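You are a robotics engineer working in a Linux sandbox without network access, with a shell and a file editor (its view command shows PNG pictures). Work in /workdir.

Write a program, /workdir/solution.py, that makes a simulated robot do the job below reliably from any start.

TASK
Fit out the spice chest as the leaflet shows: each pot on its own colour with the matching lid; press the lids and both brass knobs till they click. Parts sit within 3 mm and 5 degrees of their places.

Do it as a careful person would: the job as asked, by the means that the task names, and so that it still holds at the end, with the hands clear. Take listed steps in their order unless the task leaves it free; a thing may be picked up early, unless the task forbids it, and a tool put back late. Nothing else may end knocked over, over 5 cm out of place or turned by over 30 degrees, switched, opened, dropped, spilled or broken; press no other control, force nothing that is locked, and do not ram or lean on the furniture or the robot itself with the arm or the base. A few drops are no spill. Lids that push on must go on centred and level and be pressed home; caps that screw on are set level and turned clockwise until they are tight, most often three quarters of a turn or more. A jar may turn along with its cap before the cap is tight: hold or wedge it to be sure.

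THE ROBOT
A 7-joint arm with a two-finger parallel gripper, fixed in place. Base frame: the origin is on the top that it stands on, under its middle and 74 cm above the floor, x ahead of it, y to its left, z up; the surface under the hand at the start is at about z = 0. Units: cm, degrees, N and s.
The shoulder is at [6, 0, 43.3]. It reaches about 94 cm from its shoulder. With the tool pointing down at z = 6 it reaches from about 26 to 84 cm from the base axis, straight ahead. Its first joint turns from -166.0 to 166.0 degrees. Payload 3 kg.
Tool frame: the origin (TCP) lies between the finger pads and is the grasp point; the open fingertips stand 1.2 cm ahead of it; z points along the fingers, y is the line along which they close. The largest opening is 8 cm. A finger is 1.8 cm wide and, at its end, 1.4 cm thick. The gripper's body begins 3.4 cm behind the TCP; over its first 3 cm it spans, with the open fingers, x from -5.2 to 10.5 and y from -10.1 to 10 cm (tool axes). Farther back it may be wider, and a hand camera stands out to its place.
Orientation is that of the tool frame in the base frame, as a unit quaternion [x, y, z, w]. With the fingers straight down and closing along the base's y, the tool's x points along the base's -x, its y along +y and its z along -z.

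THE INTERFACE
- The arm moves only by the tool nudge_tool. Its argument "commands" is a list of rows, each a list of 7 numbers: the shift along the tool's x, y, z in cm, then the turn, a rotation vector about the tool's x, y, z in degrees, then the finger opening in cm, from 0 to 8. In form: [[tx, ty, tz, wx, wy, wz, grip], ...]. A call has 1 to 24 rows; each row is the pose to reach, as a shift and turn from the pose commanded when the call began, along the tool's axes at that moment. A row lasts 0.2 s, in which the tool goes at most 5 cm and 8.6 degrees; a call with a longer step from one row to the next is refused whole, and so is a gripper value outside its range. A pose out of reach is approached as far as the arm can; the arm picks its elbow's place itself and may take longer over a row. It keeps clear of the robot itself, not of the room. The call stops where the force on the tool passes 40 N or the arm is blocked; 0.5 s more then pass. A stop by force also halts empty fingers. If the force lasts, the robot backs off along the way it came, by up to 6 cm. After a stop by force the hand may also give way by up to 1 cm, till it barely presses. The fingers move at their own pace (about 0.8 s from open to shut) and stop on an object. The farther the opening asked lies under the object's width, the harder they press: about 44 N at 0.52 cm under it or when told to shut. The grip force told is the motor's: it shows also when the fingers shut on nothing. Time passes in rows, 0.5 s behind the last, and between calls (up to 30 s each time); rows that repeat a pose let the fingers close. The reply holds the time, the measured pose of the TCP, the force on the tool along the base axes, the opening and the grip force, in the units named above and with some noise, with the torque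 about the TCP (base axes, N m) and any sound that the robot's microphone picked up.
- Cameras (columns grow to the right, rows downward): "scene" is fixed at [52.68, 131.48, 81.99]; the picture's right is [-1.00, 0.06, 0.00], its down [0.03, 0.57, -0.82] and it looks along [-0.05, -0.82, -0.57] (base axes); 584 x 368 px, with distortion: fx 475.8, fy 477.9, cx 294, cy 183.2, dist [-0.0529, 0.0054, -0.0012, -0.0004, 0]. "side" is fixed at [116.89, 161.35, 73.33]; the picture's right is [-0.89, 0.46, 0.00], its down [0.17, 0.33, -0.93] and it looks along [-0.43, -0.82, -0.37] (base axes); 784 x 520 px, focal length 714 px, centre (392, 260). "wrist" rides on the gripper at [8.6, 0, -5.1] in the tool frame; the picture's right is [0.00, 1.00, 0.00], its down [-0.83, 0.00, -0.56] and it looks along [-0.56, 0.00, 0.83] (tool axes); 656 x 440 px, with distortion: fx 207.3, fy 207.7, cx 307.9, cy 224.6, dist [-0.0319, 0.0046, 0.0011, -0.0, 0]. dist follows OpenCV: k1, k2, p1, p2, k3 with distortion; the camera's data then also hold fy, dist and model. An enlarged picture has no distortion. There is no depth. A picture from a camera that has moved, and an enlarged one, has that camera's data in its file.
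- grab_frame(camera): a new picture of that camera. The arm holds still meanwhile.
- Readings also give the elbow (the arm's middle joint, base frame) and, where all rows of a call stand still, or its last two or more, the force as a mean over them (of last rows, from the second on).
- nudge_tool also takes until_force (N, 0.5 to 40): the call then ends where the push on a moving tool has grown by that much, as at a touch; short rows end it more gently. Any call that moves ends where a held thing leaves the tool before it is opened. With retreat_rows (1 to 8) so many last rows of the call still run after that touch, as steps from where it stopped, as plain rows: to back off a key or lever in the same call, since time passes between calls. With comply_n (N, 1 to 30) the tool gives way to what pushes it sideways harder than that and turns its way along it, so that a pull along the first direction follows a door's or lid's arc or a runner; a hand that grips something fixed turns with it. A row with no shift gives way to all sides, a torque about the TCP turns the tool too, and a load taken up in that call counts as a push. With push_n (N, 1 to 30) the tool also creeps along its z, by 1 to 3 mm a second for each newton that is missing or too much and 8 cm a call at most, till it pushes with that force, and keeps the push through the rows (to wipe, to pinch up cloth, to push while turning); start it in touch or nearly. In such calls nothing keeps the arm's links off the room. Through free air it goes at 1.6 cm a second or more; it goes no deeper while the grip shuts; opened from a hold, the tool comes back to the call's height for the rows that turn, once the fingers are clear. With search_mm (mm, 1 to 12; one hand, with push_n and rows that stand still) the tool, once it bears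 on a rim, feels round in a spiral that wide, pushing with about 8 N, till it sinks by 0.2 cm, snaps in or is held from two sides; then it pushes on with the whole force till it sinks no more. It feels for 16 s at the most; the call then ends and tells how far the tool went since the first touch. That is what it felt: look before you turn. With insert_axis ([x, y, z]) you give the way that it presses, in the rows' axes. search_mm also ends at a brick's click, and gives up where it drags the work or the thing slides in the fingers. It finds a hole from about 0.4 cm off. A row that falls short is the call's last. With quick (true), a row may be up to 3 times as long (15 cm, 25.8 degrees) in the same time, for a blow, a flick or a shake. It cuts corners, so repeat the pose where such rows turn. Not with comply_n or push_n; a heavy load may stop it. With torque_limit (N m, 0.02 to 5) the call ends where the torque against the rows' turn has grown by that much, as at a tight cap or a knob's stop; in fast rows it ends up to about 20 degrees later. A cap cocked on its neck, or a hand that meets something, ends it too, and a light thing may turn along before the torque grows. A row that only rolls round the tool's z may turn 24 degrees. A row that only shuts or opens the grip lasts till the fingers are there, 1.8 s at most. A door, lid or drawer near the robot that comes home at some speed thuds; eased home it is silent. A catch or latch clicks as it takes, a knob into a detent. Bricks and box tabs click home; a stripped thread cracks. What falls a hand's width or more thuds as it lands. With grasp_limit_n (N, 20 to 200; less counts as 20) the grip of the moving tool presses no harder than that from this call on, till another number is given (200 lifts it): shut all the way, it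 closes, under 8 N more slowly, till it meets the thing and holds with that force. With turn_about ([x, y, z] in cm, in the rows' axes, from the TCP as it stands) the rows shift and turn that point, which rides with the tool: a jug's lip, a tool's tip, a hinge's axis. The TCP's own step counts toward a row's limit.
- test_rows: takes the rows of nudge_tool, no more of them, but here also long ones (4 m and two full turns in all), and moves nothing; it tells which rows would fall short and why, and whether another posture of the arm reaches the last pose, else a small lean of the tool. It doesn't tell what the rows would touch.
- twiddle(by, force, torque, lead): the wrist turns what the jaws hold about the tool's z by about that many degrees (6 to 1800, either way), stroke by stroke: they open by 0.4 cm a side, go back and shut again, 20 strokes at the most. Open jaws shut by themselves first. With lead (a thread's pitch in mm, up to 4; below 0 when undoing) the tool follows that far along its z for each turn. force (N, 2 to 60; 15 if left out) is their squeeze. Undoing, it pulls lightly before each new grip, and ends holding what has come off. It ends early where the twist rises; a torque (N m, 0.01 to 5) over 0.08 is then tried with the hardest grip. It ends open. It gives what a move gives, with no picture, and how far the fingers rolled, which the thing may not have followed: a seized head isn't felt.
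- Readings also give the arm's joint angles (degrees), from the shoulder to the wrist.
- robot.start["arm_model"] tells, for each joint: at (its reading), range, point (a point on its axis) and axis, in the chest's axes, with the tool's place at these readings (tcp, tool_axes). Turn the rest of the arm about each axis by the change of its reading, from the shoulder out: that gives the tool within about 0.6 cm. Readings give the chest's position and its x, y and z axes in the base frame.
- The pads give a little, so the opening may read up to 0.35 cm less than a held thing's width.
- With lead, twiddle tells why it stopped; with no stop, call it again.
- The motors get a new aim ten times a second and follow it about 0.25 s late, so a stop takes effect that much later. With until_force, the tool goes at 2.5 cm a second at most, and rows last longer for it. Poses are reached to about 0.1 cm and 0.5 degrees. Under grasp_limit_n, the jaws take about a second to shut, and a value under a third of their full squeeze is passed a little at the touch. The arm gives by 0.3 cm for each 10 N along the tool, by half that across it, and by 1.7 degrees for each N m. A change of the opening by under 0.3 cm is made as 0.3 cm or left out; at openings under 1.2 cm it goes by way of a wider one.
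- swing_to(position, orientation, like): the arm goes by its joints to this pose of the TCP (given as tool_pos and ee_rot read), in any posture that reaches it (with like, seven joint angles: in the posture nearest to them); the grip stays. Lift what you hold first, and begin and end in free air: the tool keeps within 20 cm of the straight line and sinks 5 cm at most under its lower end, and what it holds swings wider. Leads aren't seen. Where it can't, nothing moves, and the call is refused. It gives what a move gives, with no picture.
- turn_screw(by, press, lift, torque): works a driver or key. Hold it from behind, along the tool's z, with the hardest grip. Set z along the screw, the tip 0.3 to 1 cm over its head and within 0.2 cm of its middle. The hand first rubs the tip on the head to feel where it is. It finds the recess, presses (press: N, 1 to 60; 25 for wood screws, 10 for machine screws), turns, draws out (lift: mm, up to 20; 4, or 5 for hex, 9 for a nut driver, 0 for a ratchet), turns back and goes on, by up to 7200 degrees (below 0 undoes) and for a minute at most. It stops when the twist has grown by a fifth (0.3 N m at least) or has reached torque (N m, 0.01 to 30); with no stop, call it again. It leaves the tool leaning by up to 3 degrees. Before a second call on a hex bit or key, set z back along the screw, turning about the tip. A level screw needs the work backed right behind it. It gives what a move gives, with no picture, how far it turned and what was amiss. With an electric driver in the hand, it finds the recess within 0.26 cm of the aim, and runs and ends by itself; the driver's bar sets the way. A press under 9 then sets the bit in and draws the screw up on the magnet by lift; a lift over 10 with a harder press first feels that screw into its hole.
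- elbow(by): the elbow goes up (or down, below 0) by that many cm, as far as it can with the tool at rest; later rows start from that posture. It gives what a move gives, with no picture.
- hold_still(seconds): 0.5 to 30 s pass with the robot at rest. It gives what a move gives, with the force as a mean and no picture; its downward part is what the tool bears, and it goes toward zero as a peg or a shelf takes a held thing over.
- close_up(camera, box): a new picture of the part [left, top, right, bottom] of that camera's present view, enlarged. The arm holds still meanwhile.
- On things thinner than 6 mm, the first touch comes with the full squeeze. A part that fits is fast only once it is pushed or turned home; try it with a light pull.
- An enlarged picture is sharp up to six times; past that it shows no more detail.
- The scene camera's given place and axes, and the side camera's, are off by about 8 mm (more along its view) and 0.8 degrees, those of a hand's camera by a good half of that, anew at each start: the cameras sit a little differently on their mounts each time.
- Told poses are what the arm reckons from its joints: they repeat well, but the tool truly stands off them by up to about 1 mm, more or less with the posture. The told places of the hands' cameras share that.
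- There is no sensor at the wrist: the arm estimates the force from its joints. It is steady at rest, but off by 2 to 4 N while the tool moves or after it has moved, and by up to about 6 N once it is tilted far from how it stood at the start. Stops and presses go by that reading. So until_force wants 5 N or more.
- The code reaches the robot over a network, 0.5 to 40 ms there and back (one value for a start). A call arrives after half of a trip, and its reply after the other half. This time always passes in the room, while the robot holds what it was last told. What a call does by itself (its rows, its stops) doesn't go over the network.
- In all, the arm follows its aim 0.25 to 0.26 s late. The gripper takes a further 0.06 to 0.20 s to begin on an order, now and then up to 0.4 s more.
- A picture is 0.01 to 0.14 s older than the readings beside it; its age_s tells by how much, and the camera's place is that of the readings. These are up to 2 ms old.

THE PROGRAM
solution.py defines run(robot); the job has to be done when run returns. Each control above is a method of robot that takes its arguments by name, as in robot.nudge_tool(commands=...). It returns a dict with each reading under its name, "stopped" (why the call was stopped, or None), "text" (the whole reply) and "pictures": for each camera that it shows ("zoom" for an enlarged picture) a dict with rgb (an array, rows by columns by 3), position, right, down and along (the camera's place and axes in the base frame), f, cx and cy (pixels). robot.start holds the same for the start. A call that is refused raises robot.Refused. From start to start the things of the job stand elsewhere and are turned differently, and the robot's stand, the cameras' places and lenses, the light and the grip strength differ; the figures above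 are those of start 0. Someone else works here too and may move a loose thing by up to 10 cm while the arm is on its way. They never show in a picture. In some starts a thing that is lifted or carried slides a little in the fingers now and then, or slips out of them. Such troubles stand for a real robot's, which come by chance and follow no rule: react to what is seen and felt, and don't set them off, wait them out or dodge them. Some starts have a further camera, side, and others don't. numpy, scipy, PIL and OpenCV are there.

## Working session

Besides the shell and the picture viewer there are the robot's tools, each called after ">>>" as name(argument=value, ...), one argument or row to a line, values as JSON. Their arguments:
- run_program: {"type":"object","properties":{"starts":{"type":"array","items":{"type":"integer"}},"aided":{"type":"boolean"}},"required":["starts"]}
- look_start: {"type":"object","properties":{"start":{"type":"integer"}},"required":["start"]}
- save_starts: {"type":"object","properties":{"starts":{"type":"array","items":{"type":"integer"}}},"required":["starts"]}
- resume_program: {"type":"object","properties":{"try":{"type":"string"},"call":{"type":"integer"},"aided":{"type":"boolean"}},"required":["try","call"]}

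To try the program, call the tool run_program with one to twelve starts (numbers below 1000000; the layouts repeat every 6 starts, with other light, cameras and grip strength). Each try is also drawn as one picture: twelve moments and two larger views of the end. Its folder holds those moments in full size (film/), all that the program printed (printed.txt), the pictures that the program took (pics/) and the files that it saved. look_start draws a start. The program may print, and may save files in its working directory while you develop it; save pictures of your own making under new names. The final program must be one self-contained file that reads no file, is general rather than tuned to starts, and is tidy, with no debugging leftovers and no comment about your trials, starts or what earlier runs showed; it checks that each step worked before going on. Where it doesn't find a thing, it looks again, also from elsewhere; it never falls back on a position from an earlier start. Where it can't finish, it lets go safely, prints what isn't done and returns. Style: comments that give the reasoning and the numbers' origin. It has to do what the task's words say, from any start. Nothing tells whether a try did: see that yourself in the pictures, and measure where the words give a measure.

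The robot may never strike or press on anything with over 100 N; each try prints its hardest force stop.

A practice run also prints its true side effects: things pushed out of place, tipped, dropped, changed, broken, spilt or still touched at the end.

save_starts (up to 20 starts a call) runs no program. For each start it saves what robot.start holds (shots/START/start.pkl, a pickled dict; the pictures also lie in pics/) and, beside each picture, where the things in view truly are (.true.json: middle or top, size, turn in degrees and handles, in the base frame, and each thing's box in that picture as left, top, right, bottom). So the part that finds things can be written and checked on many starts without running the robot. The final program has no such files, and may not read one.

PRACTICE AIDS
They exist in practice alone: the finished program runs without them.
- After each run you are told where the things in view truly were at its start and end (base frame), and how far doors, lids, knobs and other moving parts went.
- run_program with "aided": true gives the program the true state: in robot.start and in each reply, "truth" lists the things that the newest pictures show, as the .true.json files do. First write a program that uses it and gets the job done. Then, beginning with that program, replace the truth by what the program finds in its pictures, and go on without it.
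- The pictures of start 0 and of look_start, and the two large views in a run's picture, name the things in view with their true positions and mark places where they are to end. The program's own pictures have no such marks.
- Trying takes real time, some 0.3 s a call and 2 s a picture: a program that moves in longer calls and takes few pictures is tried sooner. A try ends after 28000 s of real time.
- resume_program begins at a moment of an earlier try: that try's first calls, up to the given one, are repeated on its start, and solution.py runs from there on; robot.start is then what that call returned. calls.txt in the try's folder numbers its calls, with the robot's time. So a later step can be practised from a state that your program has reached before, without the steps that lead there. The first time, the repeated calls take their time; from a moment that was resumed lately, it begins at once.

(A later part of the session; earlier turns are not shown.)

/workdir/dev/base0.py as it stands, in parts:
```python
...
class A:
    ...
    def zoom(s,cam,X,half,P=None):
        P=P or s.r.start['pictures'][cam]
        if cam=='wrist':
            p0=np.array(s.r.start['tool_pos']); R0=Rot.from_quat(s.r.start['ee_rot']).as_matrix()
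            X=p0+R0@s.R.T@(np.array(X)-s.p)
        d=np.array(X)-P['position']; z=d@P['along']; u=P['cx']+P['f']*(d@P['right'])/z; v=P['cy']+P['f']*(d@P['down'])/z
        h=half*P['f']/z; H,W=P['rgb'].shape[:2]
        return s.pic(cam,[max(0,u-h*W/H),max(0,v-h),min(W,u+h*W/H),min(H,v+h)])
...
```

>>> run_program(
  starts=[40,41,42,43,44,45,46,47,48,49,50,51],
)

```text
start 40: the program ran to its end; ended at 1387 s after 904 calls; force stops 0; side effects: none; picture: runs/031_start40/film.png
truly, at the start (base frame, cm): teak chest base middle [48.8, 20.3, 3.0], turned -135.0 degrees; long divider middle [42.1, -13.3, 2.1], turned -145.0 degrees; short divider middle [37.5, -6.7, 2.1], turned -145.0 degrees; short divider middle [39.8, -10.0, 2.1], turned -145.0 degrees; brown spice pot middle [77.8, 45.1, 2.5], turned -119.0 degrees; red spice pot middle [73.4, 36.3, 2.5], turned -104.0 degrees; yellow spice pot middle [53.1, 41.7, 2.5], turned -144.0 degrees; green spice pot middle [59.4, 38.0, 2.5], turned -135.0 degrees; black spice pot middle [67.0, 41.4, 2.5], turned -138.0 degrees; chest cover middle [63.3, 10.5, 3.9], turned -139.0 degrees; white spice pot middle [64.1, 50.7, 2.5], turned -133.0 degrees; red pot lid middle [18.6, 14.1, 1.1], turned -167.0 degrees; brown pot lid middle [35.6, 26.8, 1.1], turned -168.0 degrees; white pot lid middle [32.6, 0.2, 1.1], turned -130.0 degrees; green pot lid middle [24.9, 3.2, 1.1], turned -113.0 degrees; black pot lid middle [39.3, 4.2, 1.1], turned -132.0 degrees
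truly, at the end (base frame, cm): teak chest base middle [48.8, 20.3, 3.0], turned -135.0 degrees; long divider middle [48.7, 20.3, 3.6], turned -135.0 degrees; short divider middle [51.1, 22.5, 3.6], turned -45.0 degrees; short divider middle [46.4, 18.0, 3.6], turned -45.0 degrees; brown spice pot middle [46.5, 13.5, 4.5], turned 61.0 degrees; red spice pot middle [55.8, 22.7, 4.5], turned -135.0 degrees; yellow spice pot middle [51.1, 18.1, 4.5], turned 156.0 degrees; green spice pot middle [46.5, 22.6, 4.5], turned -120.0 degrees; black spice pot middle [41.9, 18.1, 4.5], turned -79.0 degrees; chest cover middle [48.7, 20.3, 8.1], turned -135.0 degrees; white spice pot middle [51.1, 27.3, 4.5], turned -134.0 degrees; red pot lid middle [55.8, 22.7, 7.5], turned -166.0 degrees; brown pot lid middle [46.5, 13.5, 7.5], turned -79.0 degrees; white pot lid middle [51.1, 27.3, 7.5], turned -85.0 degrees; green pot lid middle [46.5, 22.6, 7.5], turned -84.0 degrees; black pot lid middle [41.9, 18.1, 7.5], turned -146.0 degrees
long divider: it has slid in the fingers
first knob: it slipped out of the fingers
first knob: things aren't as they were last seen
first knob: it slipped out of the fingers
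second knob: the fingers can't get round it
second knob: the fingers can't get round it
The spice chest is fitted out.

start 41: the program ran to its end; ended at 1058 s after 705 calls; force stops 0; side effects: none; picture: runs/031_start41/film.png
truly, at the start (base frame, cm): teak chest base middle [50.2, -18.6, 3.0], turned 172.0 degrees; long divider middle [21.8, -40.3, 2.1], turned -176.0 degrees; short divider middle [21.2, -32.4, 2.1], turned -176.0 degrees; short divider middle [21.5, -36.3, 2.1], turned -176.0 degrees; brown spice pot middle [82.3, -26.1, 2.5], turned 176.0 degrees; red spice pot middle [76.1, -35.4, 2.5], turned -160.0 degrees; yellow spice pot middle [69.5, -8.9, 2.5], turned -171.0 degrees; green spice pot middle [72.5, -24.1, 2.5], turned 179.0 degrees; black spice pot middle [78.5, -11.7, 2.5], turned -160.0 degrees; chest cover middle [54.4, -38.8, 3.9], turned 171.0 degrees; white spice pot middle [86.9, -5.5, 2.5], turned -176.0 degrees; red pot lid middle [23.1, -7.7, 1.1], turned -169.0 degrees; brown pot lid middle [38.4, -3.2, 1.1], turned -143.0 degrees; white pot lid middle [22.6, -25.3, 1.1], turned -164.0 degrees; green pot lid middle [22.9, -15.9, 1.1], turned 164.0 degrees; black pot lid middle [29.8, -22.9, 1.1], turned 180.0 degrees
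truly, at the end (base frame, cm): teak chest base middle [50.2, -18.6, 3.0], turned 172.0 degrees; long divider middle [50.2, -18.6, 3.6], turned 172.0 degrees; short divider middle [47.0, -18.1, 3.6], turned -98.0 degrees; short divider middle [53.4, -19.1, 3.6], turned -98.0 degrees; brown spice pot middle [43.4, -21.0, 4.5], turned 19.0 degrees; red spice pot middle [56.3, -22.8, 4.5], turned 177.0 degrees; yellow spice pot middle [49.8, -21.8, 4.5], turned 167.0 degrees; green spice pot middle [50.6, -15.3, 4.5], turned -158.0 degrees; black spice pot middle [44.1, -14.4, 4.5], turned -108.0 degrees; chest cover middle [50.1, -18.5, 8.1], turned 172.0 degrees; white spice pot middle [57.1, -16.3, 4.5], turned 56.0 degrees; red pot lid middle [56.3, -22.8, 7.5], turned -163.0 degrees; brown pot lid middle [43.4, -21.0, 7.5], turned -150.0 degrees; white pot lid middle [57.1, -16.3, 7.5], turned -112.0 degrees; green pot lid middle [50.6, -15.3, 7.5], turned -158.0 degrees; black pot lid middle [44.1, -14.4, 7.5], turned 172.0 degrees
The spice chest is fitted out.

start 42: the program ran to its end; ended at 966 s after 662 calls; force stops 0; side effects: none; picture: runs/031_start42/film.png
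truly, at the start (base frame, cm): teak chest base middle [50.6, 21.3, 3.0], turned -138.0 degrees; long divider middle [49.4, -14.1, 2.1], turned -144.0 degrees; short divider middle [44.7, -7.6, 2.1], turned -144.0 degrees; short divider middle [47.0, -10.8, 2.1], turned -144.0 degrees; brown spice pot middle [83.3, 31.0, 2.5], turned -164.0 degrees; red spice pot middle [76.9, 23.7, 2.5], turned -171.0 degrees; yellow spice pot middle [59.3, 40.9, 2.5], turned -132.0 degrees; green spice pot middle [68.7, 30.7, 2.5], turned -132.0 degrees; black spice pot middle [67.2, 43.1, 2.5], turned -133.0 degrees; chest cover middle [63.6, 7.5, 3.9], turned -134.0 degrees; white spice pot middle [57.6, 54.1, 2.5], turned -165.0 degrees; red pot lid middle [21.1, 0.2, 1.1], turned -111.0 degrees; brown pot lid middle [29.5, 23.9, 1.1], turned -163.0 degrees; white pot lid middle [30.0, -2.4, 1.1], turned -136.0 degrees; green pot lid middle [26.7, 6.8, 1.1], turned -140.0 degrees; black pot lid middle [37.3, 5.7, 1.1], turned -169.0 degrees
truly, at the end (base frame, cm): teak chest base middle [50.6, 21.3, 3.0], turned -138.0 degrees; long divider middle [50.6, 21.3, 3.6], turned -138.0 degrees; short divider middle [53.0, 23.5, 3.6], turned -48.0 degrees; short divider middle [48.2, 19.1, 3.6], turned -48.0 degrees; brown spice pot middle [47.9, 14.5, 4.5], turned 28.0 degrees; red spice pot middle [57.7, 23.4, 4.5], turned 171.0 degrees; yellow spice pot middle [52.9, 18.9, 4.5], turned -164.0 degrees; green spice pot middle [48.5, 23.8, 4.5], turned -105.0 degrees; black spice pot middle [43.6, 19.4, 4.5], turned -91.0 degrees; chest cover middle [50.7, 21.3, 8.1], turned -138.0 degrees; white spice pot middle [53.4, 28.2, 4.5], turned -167.0 degrees; red pot lid middle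 [57.7, 23.4, 7.5], turned -84.0 degrees; brown pot lid middle [47.9, 14.5, 7.5], turned -166.0 degrees; white pot lid middle [53.4, 28.2, 7.5], turned -94.0 degrees; green pot lid middle [48.5, 23.8, 7.5], turned -113.0 degrees; black pot lid middle [43.6, 19.4, 7.5], turned -157.0 degrees
cover: things aren't as they were last seen
The spice chest is fitted out.

start 43: the program ran to its end; ended at 994 s after 651 calls; force stops 0; side effects: none; picture: runs/031_start43/film.png
truly, at the start (base frame, cm): teak chest base middle [40.4, -20.5, 3.0], turned -179.0 degrees; long divider middle [21.1, -41.3, 2.1], turned -178.0 degrees; short divider middle [20.7, -33.3, 2.1], turned -178.0 degrees; short divider middle [20.9, -37.3, 2.1], turned -178.0 degrees; brown spice pot middle [78.9, -31.6, 2.5], turned -164.0 degrees; red spice pot middle [69.9, -31.3, 2.5], turned -166.0 degrees; yellow spice pot middle [56.0, -3.0, 2.5], turned -161.0 degrees; green spice pot middle [60.8, -16.1, 2.5], turned 178.0 degrees; black spice pot middle [68.7, -9.9, 2.5], turned -179.0 degrees; chest cover middle [50.7, -38.2, 3.9], turned 180.0 degrees; white spice pot middle [79.6, -15.2, 2.5], turned 153.0 degrees; red pot lid middle [17.1, -6.3, 1.1], turned -171.0 degrees; brown pot lid middle [28.5, -5.9, 1.1], turned 174.0 degrees; white pot lid middle [10.6, -27.4, 1.1], turned -167.0 degrees; green pot lid middle [17.7, -14.6, 1.1], turned -143.0 degrees; black pot lid middle [20.8, -23.9, 1.1], turned -174.0 degrees
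truly, at the end (base frame, cm): teak chest base middle [40.4, -20.5, 3.0], turned -179.0 degrees; long divider middle [40.4, -20.5, 3.6], turned 1.0 degrees; short divider middle [37.2, -20.6, 3.6], turned 91.0 degrees; short divider middle [43.7, -20.5, 3.6], turned -89.0 degrees; brown spice pot middle [34.1, -24.0, 4.5], turned 18.0 degrees; red spice pot middle [47.1, -23.6, 4.5], turned 180.0 degrees; yellow spice pot middle [40.7, -23.6, 4.5], turned 155.0 degrees; green spice pot middle [40.5, -17.2, 4.5], turned -150.0 degrees; black spice pot middle [33.9, -17.4, 4.5], turned 123.0 degrees; chest cover middle [40.5, -20.6, 8.1], turned -179.0 degrees; white spice pot middle [46.9, -17.1, 4.5], turned 170.0 degrees; red pot lid middle [47.1, -23.6, 7.5], turned 161.0 degrees; brown pot lid middle [34.1, -24.0, 7.5], turned 161.0 degrees; white pot lid middle [46.9, -17.1, 7.5], turned -106.0 degrees; green pot lid middle [40.5, -17.2, 7.5], turned -112.0 degrees; black pot lid middle [33.9, -17.4, 7.5], turned 173.0 degrees
green pot: things aren't as they were last seen
The spice chest is fitted out.

start 44: the program ran to its end; ended at 1031 s after 699 calls; force stops 0; side effects: none; picture: runs/031_start44/film.png
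truly, at the start (base frame, cm): teak chest base middle [49.7, 20.6, 3.0], turned -141.0 degrees; long divider middle [42.4, -12.4, 2.1], turned -148.0 degrees; short divider middle [38.2, -5.6, 2.1], turned -148.0 degrees; short divider middle [40.3, -9.0, 2.1], turned -148.0 degrees; brown spice pot middle [79.6, 41.7, 2.5], turned -165.0 degrees; red spice pot middle [76.7, 25.5, 2.5], turned -120.0 degrees; yellow spice pot middle [60.1, 39.8, 2.5], turned -133.0 degrees; green spice pot middle [64.1, 33.3, 2.5], turned -148.0 degrees; black spice pot middle [53.0, 47.9, 2.5], turned -105.0 degrees; chest cover middle [64.9, 7.9, 3.9], turned -137.0 degrees; white spice pot middle [61.2, 54.8, 2.5], turned -130.0 degrees; red pot lid middle [19.4, 0.3, 1.1], turned -148.0 degrees; brown pot lid middle [31.9, 26.0, 1.1], turned -164.0 degrees; white pot lid middle [33.4, -0.2, 1.1], turned -124.0 degrees; green pot lid middle [20.1, 11.2, 1.1], turned -170.0 degrees; black pot lid middle [36.9, 6.3, 1.1], turned -131.0 degrees
truly, at the end (base frame, cm): teak chest base middle [49.7, 20.6, 3.0], turned -141.0 degrees; long divider middle [49.7, 20.6, 3.6], turned -141.0 degrees; short divider middle [52.2, 22.7, 3.6], turned -51.0 degrees; short divider middle [47.2, 18.5, 3.6], turned -51.0 degrees; brown spice pot middle [46.7, 14.0, 4.5], turned 10.0 degrees; red spice pot middle [56.8, 22.2, 4.5], turned -141.0 degrees; yellow spice pot middle [51.9, 18.1, 4.5], turned 177.0 degrees; green spice pot middle [47.7, 23.2, 4.5], turned -138.0 degrees; black spice pot middle [42.5, 19.0, 4.5], turned -66.0 degrees; chest cover middle [49.7, 20.5, 8.1], turned -141.0 degrees; white spice pot middle [52.8, 27.3, 4.5], turned -135.0 degrees; red pot lid middle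 [56.8, 22.2, 7.5], turned -123.0 degrees; brown pot lid middle [46.7, 14.0, 7.5], turned -80.0 degrees; white pot lid middle [52.8, 27.3, 7.5], turned -85.0 degrees; green pot lid middle [47.7, 23.2, 7.5], turned -161.0 degrees; black pot lid middle [42.5, 19.0, 7.5], turned -123.0 degrees
The spice chest is fitted out.

start 45: the program ran to its end; ended at 1156 s after 740 calls; force stops 0; side effects: none; picture: runs/031_start45/film.png
truly, at the start (base frame, cm): teak chest base middle [48.1, 20.8, 3.0], turned -139.0 degrees; long divider middle [41.9, -13.7, 2.1], turned -136.0 degrees; short divider middle [36.3, -7.9, 2.1], turned -136.0 degrees; short divider middle [39.1, -10.8, 2.1], turned -136.0 degrees; brown spice pot middle [82.6, 31.8, 2.5], turned -140.0 degrees; red spice pot middle [70.9, 38.0, 2.5], turned -140.0 degrees; yellow spice pot middle [47.2, 38.0, 2.5], turned -134.0 degrees; green spice pot middle [61.4, 37.5, 2.5], turned -125.0 degrees; black spice pot middle [56.8, 49.2, 2.5], turned -113.0 degrees; chest cover middle [65.3, 7.7, 3.9], turned -133.0 degrees; white spice pot middle [72.2, 54.4, 2.5], turned -159.0 degrees; red pot lid middle [20.4, -1.9, 1.1], turned -111.0 degrees; brown pot lid middle [30.8, 11.2, 1.1], turned -125.0 degrees; white pot lid middle [33.6, 0.0, 1.1], turned -136.0 degrees; green pot lid middle [27.2, 21.6, 1.1], turned -156.0 degrees; black pot lid middle [38.7, 4.4, 1.1], turned -135.0 degrees
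truly, at the end (base frame, cm): teak chest base middle [48.1, 20.8, 3.0], turned -139.0 degrees; long divider middle [48.2, 20.8, 3.6], turned -138.0 degrees; short divider middle [50.6, 23.0, 3.6], turned -49.0 degrees; short divider middle [45.8, 18.7, 3.6], turned -49.0 degrees; brown spice pot middle [45.4, 14.1, 4.5], turned 37.0 degrees; red spice pot middle [55.3, 22.7, 4.5], turned -174.0 degrees; yellow spice pot middle [50.4, 18.4, 4.5], turned 178.0 degrees; green spice pot middle [46.1, 23.4, 4.5], turned -129.0 degrees; black spice pot middle [41.1, 19.0, 4.5], turned -70.0 degrees; chest cover middle [48.1, 20.7, 8.1], turned -138.0 degrees; white spice pot middle [50.8, 27.5, 4.5], turned 62.0 degrees; red pot lid middle [55.3, 22.7, 7.5], turned -70.0 degrees; brown pot lid middle [45.4, 14.1, 7.5], turned -143.0 degrees; white pot lid middle [50.8, 27.5, 7.5], turned -95.0 degrees; green pot lid middle [46.1, 23.4, 7.5], turned -145.0 degrees; black pot lid middle [41.1, 19.0, 7.5], turned -153.0 degrees
brown pot: things aren't as they were last seen
The spice chest is fitted out.

start 46: the program ran to its end; ended at 1047 s after 668 calls; force stops 0; side effects: none; picture: runs/031_start46/film.png
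truly, at the start (base frame, cm): teak chest base middle [48.8, 20.3, 3.0], turned -135.0 degrees; long divider middle [42.1, -13.3, 2.1], turned -145.0 degrees; short divider middle [37.5, -6.7, 2.1], turned -145.0 degrees; short divider middle [39.8, -10.0, 2.1], turned -145.0 degrees; brown spice pot middle [77.8, 45.1, 2.5], turned -119.0 degrees; red spice pot middle [73.4, 36.3, 2.5], turned -104.0 degrees; yellow spice pot middle [53.1, 41.7, 2.5], turned -144.0 degrees; green spice pot middle [59.4, 38.0, 2.5], turned -135.0 degrees; black spice pot middle [67.0, 41.4, 2.5], turned -138.0 degrees; chest cover middle [63.3, 10.5, 3.9], turned -139.0 degrees; white spice pot middle [64.1, 50.7, 2.5], turned -133.0 degrees; red pot lid middle [18.6, 14.1, 1.1], turned -167.0 degrees; brown pot lid middle [35.6, 26.8, 1.1], turned -168.0 degrees; white pot lid middle [32.6, 0.2, 1.1], turned -130.0 degrees; green pot lid middle [24.9, 3.2, 1.1], turned -113.0 degrees; black pot lid middle [39.3, 4.2, 1.1], turned -132.0 degrees
truly, at the end (base frame, cm): teak chest base middle [48.8, 20.3, 3.0], turned -135.0 degrees; long divider middle [48.8, 20.3, 3.6], turned -135.0 degrees; short divider middle [51.0, 22.6, 3.6], turned -45.0 degrees; short divider middle [46.5, 18.0, 3.6], turned -45.0 degrees; brown spice pot middle [46.5, 13.5, 4.5], turned 79.0 degrees; red spice pot middle [55.7, 22.7, 4.5], turned -134.0 degrees; yellow spice pot middle [51.1, 18.1, 4.5], turned 157.0 degrees; green spice pot middle [46.5, 22.7, 4.5], turned -119.0 degrees; black spice pot middle [41.9, 18.0, 4.5], turned -78.0 degrees; chest cover middle [48.7, 20.3, 8.1], turned -135.0 degrees; white spice pot middle [51.2, 27.2, 4.5], turned -133.0 degrees; red pot lid middle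 [55.7, 22.7, 7.5], turned -166.0 degrees; brown pot lid middle [46.5, 13.5, 7.5], turned -78.0 degrees; white pot lid middle [51.2, 27.2, 7.5], turned -85.0 degrees; green pot lid middle [46.5, 22.7, 7.5], turned -84.0 degrees; black pot lid middle [41.9, 18.0, 7.5], turned -146.0 degrees
brown pot: things aren't as they were last seen
The spice chest is fitted out.

start 47: the program ran to its end; ended at 1325 s after 846 calls; force stops 0; side effects: none; picture: runs/031_start47/film.png
truly, at the start (base frame, cm): teak chest base middle [50.2, -18.6, 3.0], turned 172.0 degrees; long divider middle [21.8, -40.3, 2.1], turned -176.0 degrees; short divider middle [21.2, -32.4, 2.1], turned -176.0 degrees; short divider middle [21.5, -36.3, 2.1], turned -176.0 degrees; brown spice pot middle [82.3, -26.1, 2.5], turned 176.0 degrees; red spice pot middle [76.1, -35.4, 2.5], turned -160.0 degrees; yellow spice pot middle [69.5, -8.9, 2.5], turned -171.0 degrees; green spice pot middle [72.5, -24.1, 2.5], turned 179.0 degrees; black spice pot middle [78.5, -11.7, 2.5], turned -160.0 degrees; chest cover middle [54.4, -38.8, 3.9], turned 171.0 degrees; white spice pot middle [86.9, -5.5, 2.5], turned -176.0 degrees; red pot lid middle [23.1, -7.7, 1.1], turned -169.0 degrees; brown pot lid middle [38.4, -3.2, 1.1], turned -143.0 degrees; white pot lid middle [22.6, -25.3, 1.1], turned -164.0 degrees; green pot lid middle [22.9, -15.9, 1.1], turned 164.0 degrees; black pot lid middle [29.8, -22.9, 1.1], turned 180.0 degrees
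truly, at the end (base frame, cm): teak chest base middle [50.2, -18.6, 3.0], turned 172.0 degrees; long divider middle [50.2, -18.6, 3.6], turned 172.0 degrees; short divider middle [47.0, -18.1, 3.6], turned -98.0 degrees; short divider middle [53.4, -19.0, 3.6], turned -98.0 degrees; brown spice pot middle [43.4, -21.0, 4.5], turned -14.0 degrees; red spice pot middle [56.3, -22.8, 4.5], turned 178.0 degrees; yellow spice pot middle [49.8, -21.8, 4.5], turned 151.0 degrees; green spice pot middle [50.7, -15.5, 4.5], turned -157.0 degrees; black spice pot middle [44.2, -14.4, 4.5], turned -108.0 degrees; chest cover middle [50.1, -18.7, 8.1], turned 172.0 degrees; white spice pot middle [57.2, -16.3, 4.5], turned 72.0 degrees; red pot lid middle [56.3, -22.8, 7.5], turned -177.0 degrees; brown pot lid middle [43.4, -21.0, 7.5], turned -151.0 degrees; white pot lid middle [57.2, -16.3, 7.5], turned -112.0 degrees; green pot lid middle [50.7, -15.5, 7.5], turned -158.0 degrees; black pot lid middle [44.2, -14.4, 7.5], turned 172.0 degrees
brown pot: things aren't as they were last seen
green pot: it slipped out of the fingers
cover: it slipped out of the fingers
second knob: it slipped out of the fingers
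The spice chest is fitted out.

start 48: the program ran to its end; ended at 965 s after 643 calls; force stops 0; side effects: none; picture: runs/031_start48/film.png
truly, at the start (base frame, cm): teak chest base middle [50.6, 21.3, 3.0], turned -138.0 degrees; long divider middle [49.4, -14.1, 2.1], turned -144.0 degrees; short divider middle [44.7, -7.6, 2.1], turned -144.0 degrees; short divider middle [47.0, -10.8, 2.1], turned -144.0 degrees; brown spice pot middle [83.3, 31.0, 2.5], turned -164.0 degrees; red spice pot middle [76.9, 23.7, 2.5], turned -171.0 degrees; yellow spice pot middle [59.3, 40.9, 2.5], turned -132.0 degrees; green spice pot middle [68.7, 30.7, 2.5], turned -132.0 degrees; black spice pot middle [67.2, 43.1, 2.5], turned -133.0 degrees; chest cover middle [63.6, 7.5, 3.9], turned -134.0 degrees; white spice pot middle [57.6, 54.1, 2.5], turned -165.0 degrees; red pot lid middle [21.1, 0.2, 1.1], turned -111.0 degrees; brown pot lid middle [29.5, 23.9, 1.1], turned -163.0 degrees; white pot lid middle [30.0, -2.4, 1.1], turned -136.0 degrees; green pot lid middle [26.7, 6.8, 1.1], turned -140.0 degrees; black pot lid middle [37.3, 5.7, 1.1], turned -169.0 degrees
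truly, at the end (base frame, cm): teak chest base middle [50.6, 21.3, 3.0], turned -138.0 degrees; long divider middle [50.6, 21.3, 3.6], turned -138.0 degrees; short divider middle [53.0, 23.5, 3.6], turned -47.0 degrees; short divider middle [48.2, 19.1, 3.6], turned -48.0 degrees; brown spice pot middle [48.0, 14.5, 4.5], turned 29.0 degrees; red spice pot middle [57.7, 23.3, 4.5], turned 170.0 degrees; yellow spice pot middle [52.9, 18.9, 4.5], turned -165.0 degrees; green spice pot middle [48.4, 23.7, 4.5], turned -105.0 degrees; black spice pot middle [43.6, 19.4, 4.5], turned -91.0 degrees; chest cover middle [50.6, 21.3, 8.1], turned -138.0 degrees; white spice pot middle [53.3, 28.1, 4.5], turned -168.0 degrees; red pot lid middle [57.7, 23.3, 7.5], turned -84.0 degrees; brown pot lid middle [48.0, 14.5, 7.5], turned -166.0 degrees; white pot lid middle [53.3, 28.1, 7.5], turned -93.0 degrees; green pot lid middle [48.4, 23.7, 7.5], turned -113.0 degrees; black pot lid middle [43.6, 19.4, 7.5], turned -158.0 degrees
The spice chest is fitted out.

start 49: the program ran to its end; ended at 964 s after 647 calls; force stops 0; side effects: none; picture: runs/031_start49/film.png
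truly, at the start (base frame, cm): teak chest base middle [40.4, -20.5, 3.0], turned -179.0 degrees; long divider middle [21.1, -41.3, 2.1], turned -178.0 degrees; short divider middle [20.7, -33.3, 2.1], turned -178.0 degrees; short divider middle [20.9, -37.3, 2.1], turned -178.0 degrees; brown spice pot middle [78.9, -31.6, 2.5], turned -164.0 degrees; red spice pot middle [69.9, -31.3, 2.5], turned -166.0 degrees; yellow spice pot middle [56.0, -3.0, 2.5], turned -161.0 degrees; green spice pot middle [60.8, -16.1, 2.5], turned 178.0 degrees; black spice pot middle [68.7, -9.9, 2.5], turned -179.0 degrees; chest cover middle [50.7, -38.2, 3.9], turned 180.0 degrees; white spice pot middle [79.6, -15.2, 2.5], turned 153.0 degrees; red pot lid middle [17.1, -6.3, 1.1], turned -171.0 degrees; brown pot lid middle [28.5, -5.9, 1.1], turned 174.0 degrees; white pot lid middle [10.6, -27.4, 1.1], turned -167.0 degrees; green pot lid middle [17.7, -14.6, 1.1], turned -143.0 degrees; black pot lid middle [20.8, -23.9, 1.1], turned -174.0 degrees
truly, at the end (base frame, cm): teak chest base middle [40.5, -20.5, 3.0], turned -179.0 degrees; long divider middle [40.5, -20.5, 3.6], turned 1.0 degrees; short divider middle [37.2, -20.6, 3.6], turned 91.0 degrees; short divider middle [43.7, -20.4, 3.6], turned -89.0 degrees; brown spice pot middle [34.2, -23.9, 4.5], turned 18.0 degrees; red spice pot middle [47.2, -23.5, 4.5], turned 179.0 degrees; yellow spice pot middle [40.7, -23.7, 4.5], turned 155.0 degrees; green spice pot middle [40.5, -17.1, 4.5], turned -166.0 degrees; black spice pot middle [34.0, -17.4, 4.5], turned 123.0 degrees; chest cover middle [40.4, -20.5, 8.1], turned -179.0 degrees; white spice pot middle [47.0, -17.1, 4.5], turned 168.0 degrees; red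 pot lid middle [47.2, -23.5, 7.5], turned 161.0 degrees; brown pot lid middle [34.2, -23.9, 7.5], turned 160.0 degrees; white pot lid middle [47.0, -17.1, 7.5], turned -107.0 degrees; green pot lid middle [40.5, -17.1, 7.5], turned -112.0 degrees; black pot lid middle [34.0, -17.4, 7.5], turned 172.0 degrees
The spice chest is fitted out.

start 50: the program ran to its end; ended at 1264 s after 853 calls; force stops 0; side effects: none; picture: runs/031_start50/film.png
truly, at the start (base frame, cm): teak chest base middle [49.7, 20.6, 3.0], turned -141.0 degrees; long divider middle [42.4, -12.4, 2.1], turned -148.0 degrees; short divider middle [38.2, -5.6, 2.1], turned -148.0 degrees; short divider middle [40.3, -9.0, 2.1], turned -148.0 degrees; brown spice pot middle [79.6, 41.7, 2.5], turned -165.0 degrees; red spice pot middle [76.7, 25.5, 2.5], turned -120.0 degrees; yellow spice pot middle [60.1, 39.8, 2.5], turned -133.0 degrees; green spice pot middle [64.1, 33.2, 2.5], turned -148.0 degrees; black spice pot middle [53.0, 47.9, 2.5], turned -105.0 degrees; chest cover middle [64.9, 7.9, 3.9], turned -137.0 degrees; white spice pot middle [61.2, 54.8, 2.5], turned -130.0 degrees; red pot lid middle [19.4, 0.3, 1.1], turned -148.0 degrees; brown pot lid middle [31.9, 26.0, 1.1], turned -164.0 degrees; white pot lid middle [33.4, -0.2, 1.1], turned -124.0 degrees; green pot lid middle [20.1, 11.2, 1.1], turned -170.0 degrees; black pot lid middle [36.9, 6.3, 1.1], turned -131.0 degrees
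truly, at the end (base frame, cm): teak chest base middle [49.7, 20.6, 3.0], turned -141.0 degrees; long divider middle [49.7, 20.6, 3.6], turned -141.0 degrees; short divider middle [52.2, 22.7, 3.6], turned -51.0 degrees; short divider middle [47.2, 18.6, 3.6], turned -51.0 degrees; brown spice pot middle [46.7, 13.9, 4.5], turned 8.0 degrees; red spice pot middle [56.8, 22.2, 4.5], turned -135.0 degrees; yellow spice pot middle [51.8, 18.1, 4.5], turned 177.0 degrees; green spice pot middle [47.8, 23.2, 4.5], turned -133.0 degrees; black spice pot middle [42.7, 19.1, 4.5], turned -66.0 degrees; chest cover middle [49.8, 20.6, 8.1], turned -141.0 degrees; white spice pot middle [52.8, 27.2, 4.5], turned -136.0 degrees; red pot lid middle [56.8, 22.2, 7.5], turned -124.0 degrees; brown pot lid middle [46.7, 13.9, 7.5], turned -78.0 degrees; white pot lid middle [52.8, 27.2, 7.5], turned -85.0 degrees; green pot lid middle [47.8, 23.2, 7.5], turned -87.0 degrees; black pot lid middle [42.7, 19.1, 7.5], turned -122.0 degrees
green pot: it slipped out of the fingers
green lid: things aren't as they were last seen
second knob: it slipped out of the fingers
second knob: there is no room for the hand
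second knob: there is no room for the hand
second knob: there is no room for the hand
second knob: there is no room for the hand
second knob: there is no room for the hand
second knob: there is no room for the hand
second knob: there is no room for the hand
second knob: there is no room for the hand
second knob: there is no room for the hand
second knob: there is no room for the hand
second knob: there is no room for the hand
Not done: second knob

start 51: the program ran to its end; ended at 1118 s after 726 calls; force stops 0; side effects: none; picture: runs/031_start51/film.png
truly, at the start (base frame, cm): teak chest base middle [48.1, 20.8, 3.0], turned -139.0 degrees; long divider middle [41.9, -13.7, 2.1], turned -136.0 degrees; short divider middle [36.3, -7.9, 2.1], turned -136.0 degrees; short divider middle [39.1, -10.8, 2.1], turned -136.0 degrees; brown spice pot middle [82.6, 31.8, 2.5], turned -140.0 degrees; red spice pot middle [70.9, 38.0, 2.5], turned -140.0 degrees; yellow spice pot middle [47.2, 38.0, 2.5], turned -134.0 degrees; green spice pot middle [61.4, 37.5, 2.5], turned -125.0 degrees; black spice pot middle [56.8, 49.2, 2.5], turned -113.0 degrees; chest cover middle [65.3, 7.7, 3.9], turned -133.0 degrees; white spice pot middle [72.2, 54.4, 2.5], turned -159.0 degrees; red pot lid middle [20.4, -1.9, 1.1], turned -111.0 degrees; brown pot lid middle [30.8, 11.2, 1.1], turned -125.0 degrees; white pot lid middle [33.6, 0.0, 1.1], turned -136.0 degrees; green pot lid middle [27.2, 21.6, 1.1], turned -156.0 degrees; black pot lid middle [38.7, 4.4, 1.1], turned -135.0 degrees
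truly, at the end (base frame, cm): teak chest base middle [48.2, 20.8, 3.0], turned -139.0 degrees; long divider middle [48.2, 20.8, 3.6], turned -139.0 degrees; short divider middle [50.7, 23.0, 3.6], turned -48.0 degrees; short divider middle [45.7, 18.7, 3.6], turned -49.0 degrees; brown spice pot middle [45.4, 14.1, 4.5], turned 52.0 degrees; red spice pot middle [55.3, 22.7, 4.5], turned -174.0 degrees; yellow spice pot middle [50.4, 18.4, 4.5], turned 178.0 degrees; green spice pot middle [46.1, 23.3, 4.5], turned -131.0 degrees; black spice pot middle [41.3, 19.0, 4.5], turned -69.0 degrees; chest cover middle [48.2, 20.8, 8.1], turned -139.0 degrees; white spice pot middle [50.9, 27.6, 4.5], turned 63.0 degrees; red pot lid middle [55.3, 22.7, 7.5], turned -70.0 degrees; brown pot lid middle [45.4, 14.1, 7.5], turned -143.0 degrees; white pot lid middle [50.9, 27.6, 7.5], turned -95.0 degrees; green pot lid middle [46.1, 23.3, 7.5], turned -145.0 degrees; black pot lid middle [41.3, 19.0, 7.5], turned -154.0 degrees
green pot: things aren't as they were last seen
cover: things aren't as they were last seen
The spice chest is fitted out.
```

View /workdir/runs/031_start50/film.png

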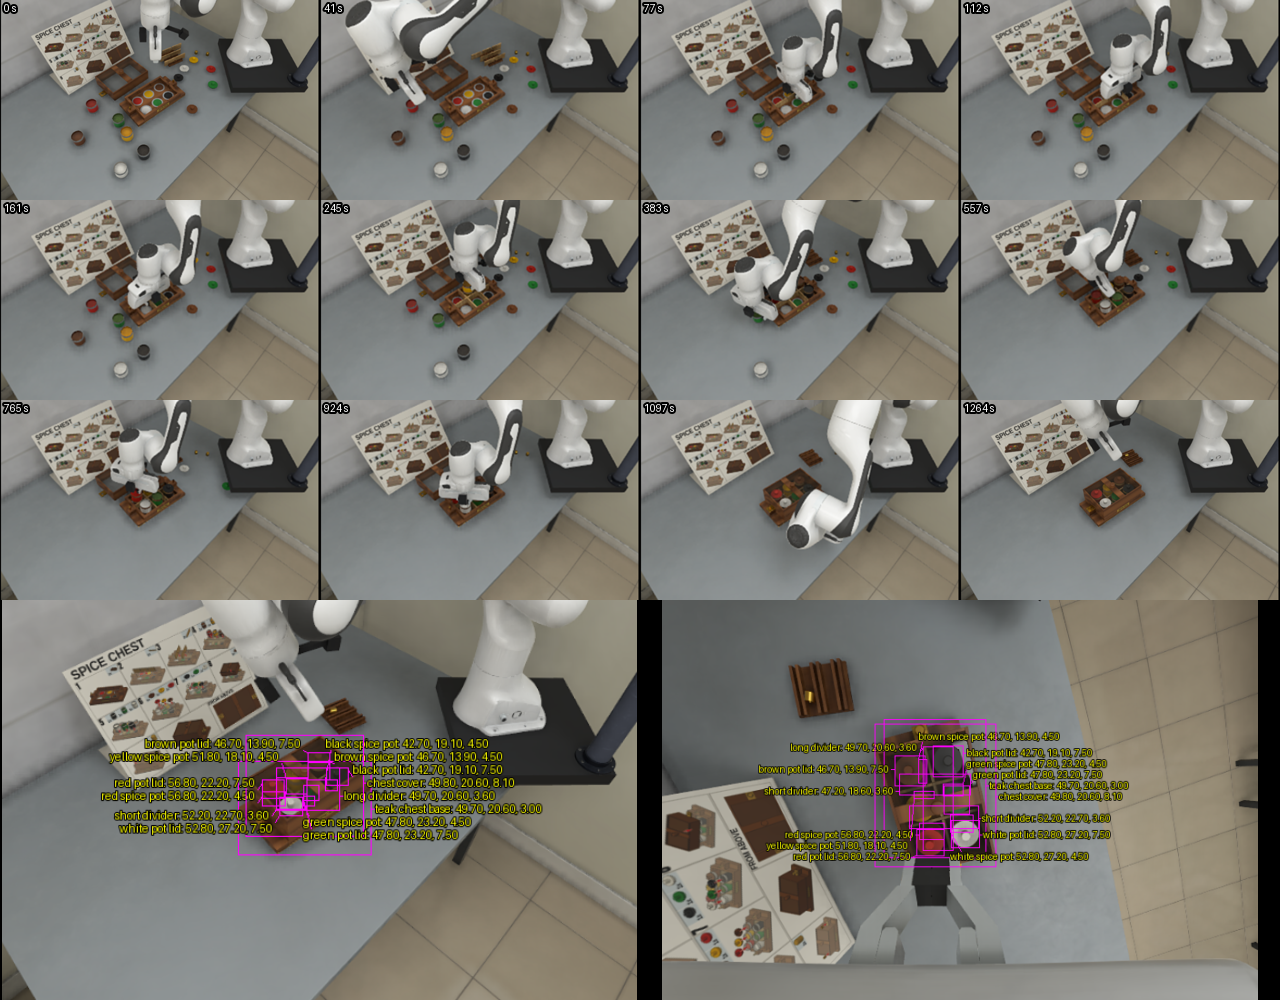

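```bash
cd /workdir; cp solution.py final_v31.py; ls runs/031_start50 runs/031_start50/film; ls runs/031_start50/pics | wc -l; ls runs/031_start50/pics | tail -8
```

```text
runs/031_start50:
calls.txt
film
film.png
pics
printed.txt
solution.py

runs/031_start50/film:
00_0s.png
01_41s.png
02_77s.png
03_112s.png
04_161s.png
05_245s.png
06_383s.png
07_557s.png
08_765s.png
09_924s.png
10_1097s.png
11_1264s.png
858
905_wrist.json
905_wrist.png
906_zoom.json
906_zoom.png
908_wrist.json
908_wrist.png
909_zoom.json
909_zoom.png
```

```bash
cd /workdir && tail -70 runs/031_start50/calls.txt | head -24 | tr '\n' ';'; cat > dev/ends.py <<'E'
# ends.py RUN starts : last pictures of each try: chest before the cover, both knobs
import sys,glob,cv2,json,numpy as np
run=sys.argv[1]; ims=[]
for s in sys.argv[2:]:
    d=f'/workdir/runs/{run}_start{s}'
    f=cv2.imread(sorted(glob.glob(d+'/film/*.png'))[-1]); ims.append(cv2.putText(cv2.resize(f,(438,276)),s,(4,18),0,.6,(0,255,255),2))
while len(ims)%3: ims.append(ims[0]*0)
cv2.imwrite('/workdir/pics/ends.png',np.vstack([np.hstack(ims[i:i+3]) for i in range(0,len(ims),3)]))
E
python3 dev/ends.py 031 40 41 42 43 44 45 46 47 48 49 50 51; python3 - <<'E'
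import cv2,glob,numpy as np
fs=sorted(glob.glob('/workdir/runs/031_start50/pics/*zoom.png'))[-12:]
cv2.imwrite('/workdir/pics/a.png',np.vstack([np.hstack([cv2.putText(cv2.resize(cv2.imread(f),(328,220)),f[-12:-9],(4,18),0,.6,(0,255,255),2) for f in fs[i:i+4]]) for i in (0,4,8)]))
E
```

```text
784 1172.0 s close_up;785 1173.0 s close_up;786 1173.5 s close_up;787 1173.8 s close_up;788 1174.1 s close_up;789 1174.7 s close_up;790 1175.7 s close_up;791 1176.1 s close_up;792 1176.9 s close_up;793 1177.3 s close_up;794 1177.6 s close_up;795 1177.9 s close_up;796 1178.2 s close_up;797 1178.6 s close_up;798 1181.6 s swing_to;799 1181.6 s grab_frame;800 1181.6 s close_up;801 1184.8 s swing_to;802 1187.4 s swing_to;803 1187.4 s grab_frame;804 1187.5 s close_up;805 1188.0 s close_up;806 1188.8 s close_up;807 1189.3 s close_up;
```

View /workdir/pics/a.png

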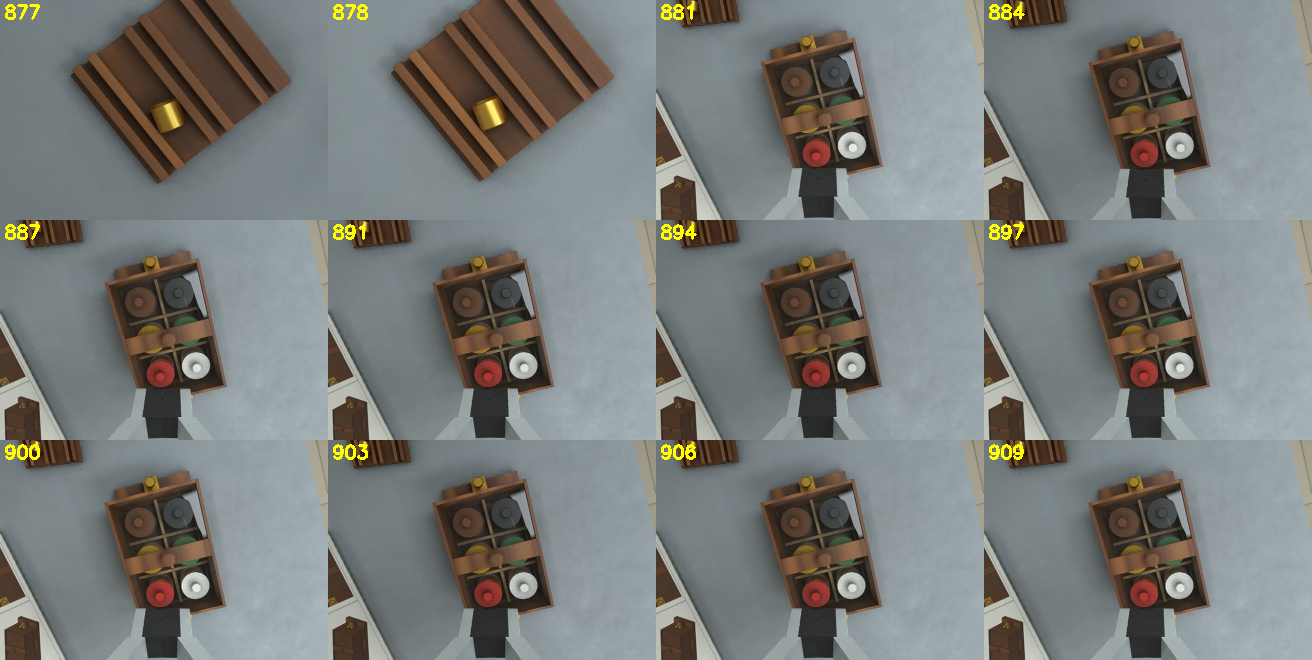

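```bash
cd /workdir && cat > dev/ends.py <<'E'
# ends.py RUN starts : per try, the chest in the last film frame, and the program's last picture (second knob)
import sys,glob,cv2,json,numpy as np
run=sys.argv[1]; ims=[]
for s in sys.argv[2:]:
    d=f'/workdir/runs/{run}_start{s}'
    f=cv2.imread(sorted(glob.glob(d+'/film/*.png'))[-1]); h,w=f.shape[:2]
    f=cv2.resize(f[int(.28*h):int(.72*h),int(.33*w):int(.67*w)],(290,230),interpolation=cv2.INTER_CUBIC)
    z=cv2.imread(sorted(glob.glob(d+'/pics/*zoom.png'),key=lambda p:int(p.split('/')[-1].split('_')[0]))[-1]); h,w=z.shape[:2]
    z=cv2.resize(z[:,w//2-140:w//2+140],(146,230))
    ims.append(cv2.putText(np.hstack([f,z]),s,(4,18),0,.6,(0,255,255),2))
while len(ims)%3: ims.append(ims[0]*0)
cv2.imwrite('/workdir/pics/ends.png',np.vstack([np.hstack(ims[i:i+3]) for i in range(0,len(ims),3)]))
E
python3 dev/ends.py 031 40 41 42 43 44 45 46 47 48 49 50 51; cat dev/m8.py; cat dev/p8.py | head -30
```

```text
from lib import *
import lib
from p2 import setup
def restore(R,n=None,s=None):
    fs=sorted(glob.glob(R.d+'/state*.pkl'),key=lambda f:int(f.split('state')[1][:-4])); st=pickle.load(open(fs[n or 0],'rb'))
    job,S=setup(int(R.d.split('start')[1])%6)
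    S.things=[t for t in S.things if t.shape is not RACK]; k=len(S.things)
    for i,(name,sh,pose,fallen,fitted) in enumerate(st['things']):
        if i>=k: S.things.append(Thing(getattr(lib,sh)))
        t=S.things[i]; t.pose,t.fallen=pose,fallen
        if fitted and t not in S.fitted: S.fitted.append(t)
    S.racks=[t for t in S.things if t.shape is RACK]; S.wall=next(t for t in S.things if t.shape is WALL)
    S.table,S.woods,S.camera.error=st['table'],st['woods'],st['error']; S.arm.joints,S.arm.pose,S.arm.opening=st['joints'],st['pose'],st['opening']
    return job,S
if __name__=='__main__':
  lib.log=lambda *a:print(*a) if a[0]=='FALLEN' else 0
  ims=[]
  for r,s,v,sh,xy,gone in [(24,0,244,SHORT,(37,0),3),(24,0,90,LONG,(38,29),1),(24,2,49,LONG,(50,14),1),(24,4,40,LONG,(50,12),1),(24,3,60,LONG,(40,35),1),(24,5,50,LONG,(38,-32),1),(25,10,63,LONG,(43.8,8.3),1),(25,11,47,LONG,(42,-28),1),(25,9,128,SHORT,(34.5,31.5),2),(25,9,109,SHORT,(34.5,31.5),2),(25,6,75,LONG,None,1),(25,8,75,LONG,None,1)][int(sys.argv[1])::2]:
    R=Run('%03d_start%d'%(r,s)); job,S=setup(s) if r==24 else restore(R)
    if xy is None: xy=sh.middle([f for f in R.F if f[0]==v+1 and f[5]=='tumbled'][0][4][0])[:2]
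    D=[S.dividers[0]]+sorted(S.dividers[1:],key=lambda t:-np.sign(gone)*apart(t.pose,S.dividers[0].pose))
    for t in D[:abs(gone)]: t.pose=None
    V=R.view(v); S.camera.look=lambda p=None:R.view(v); S.arm.pose=V.hand.pose
    t=time.time(); f=S.search_fallen(sh,np.array([*xy,0.])); print(s,v,'%.0fs'%(time.time()-t))
    V.keep_to(np.median(S.woods,axis=0)); im=draw(V,[(sh,f.pose,'%.2f'%f.score,())] if f.pose is not None else []); im[cv2.morphologyEx(V.likely,cv2.MORPH_GRADIENT,np.ones((2,2)))>0]=(255,0,255)
    ims.append(cv2.resize(im,(410,275),interpolation=cv2.INTER_AREA))
  cv2.imwrite('../pics/a%s.png'%sys.argv[1],np.vstack([np.hstack(ims[i:i+3]) for i in (0,3)])[...,::-1])
from m8 import *
R=Run('027_start39'); job,S=restore(R,1); A=S.arm; th=S.pots['white']; pl=job.planner
for d in (0,):
    th.pose=upright(73.6+d*.77,56.05+d*.64); t=time.time(); print(pl.can_grasp(th),time.time()-t)
    t=time.time(); p=pl.turn_up(th); print('  ',p.cost,p.seat is not None and (p.grasp[:3,3],P(th.pose@p.grasp),P(p.seat),P(p.seat@p.grasp)),time.time()-t)
```

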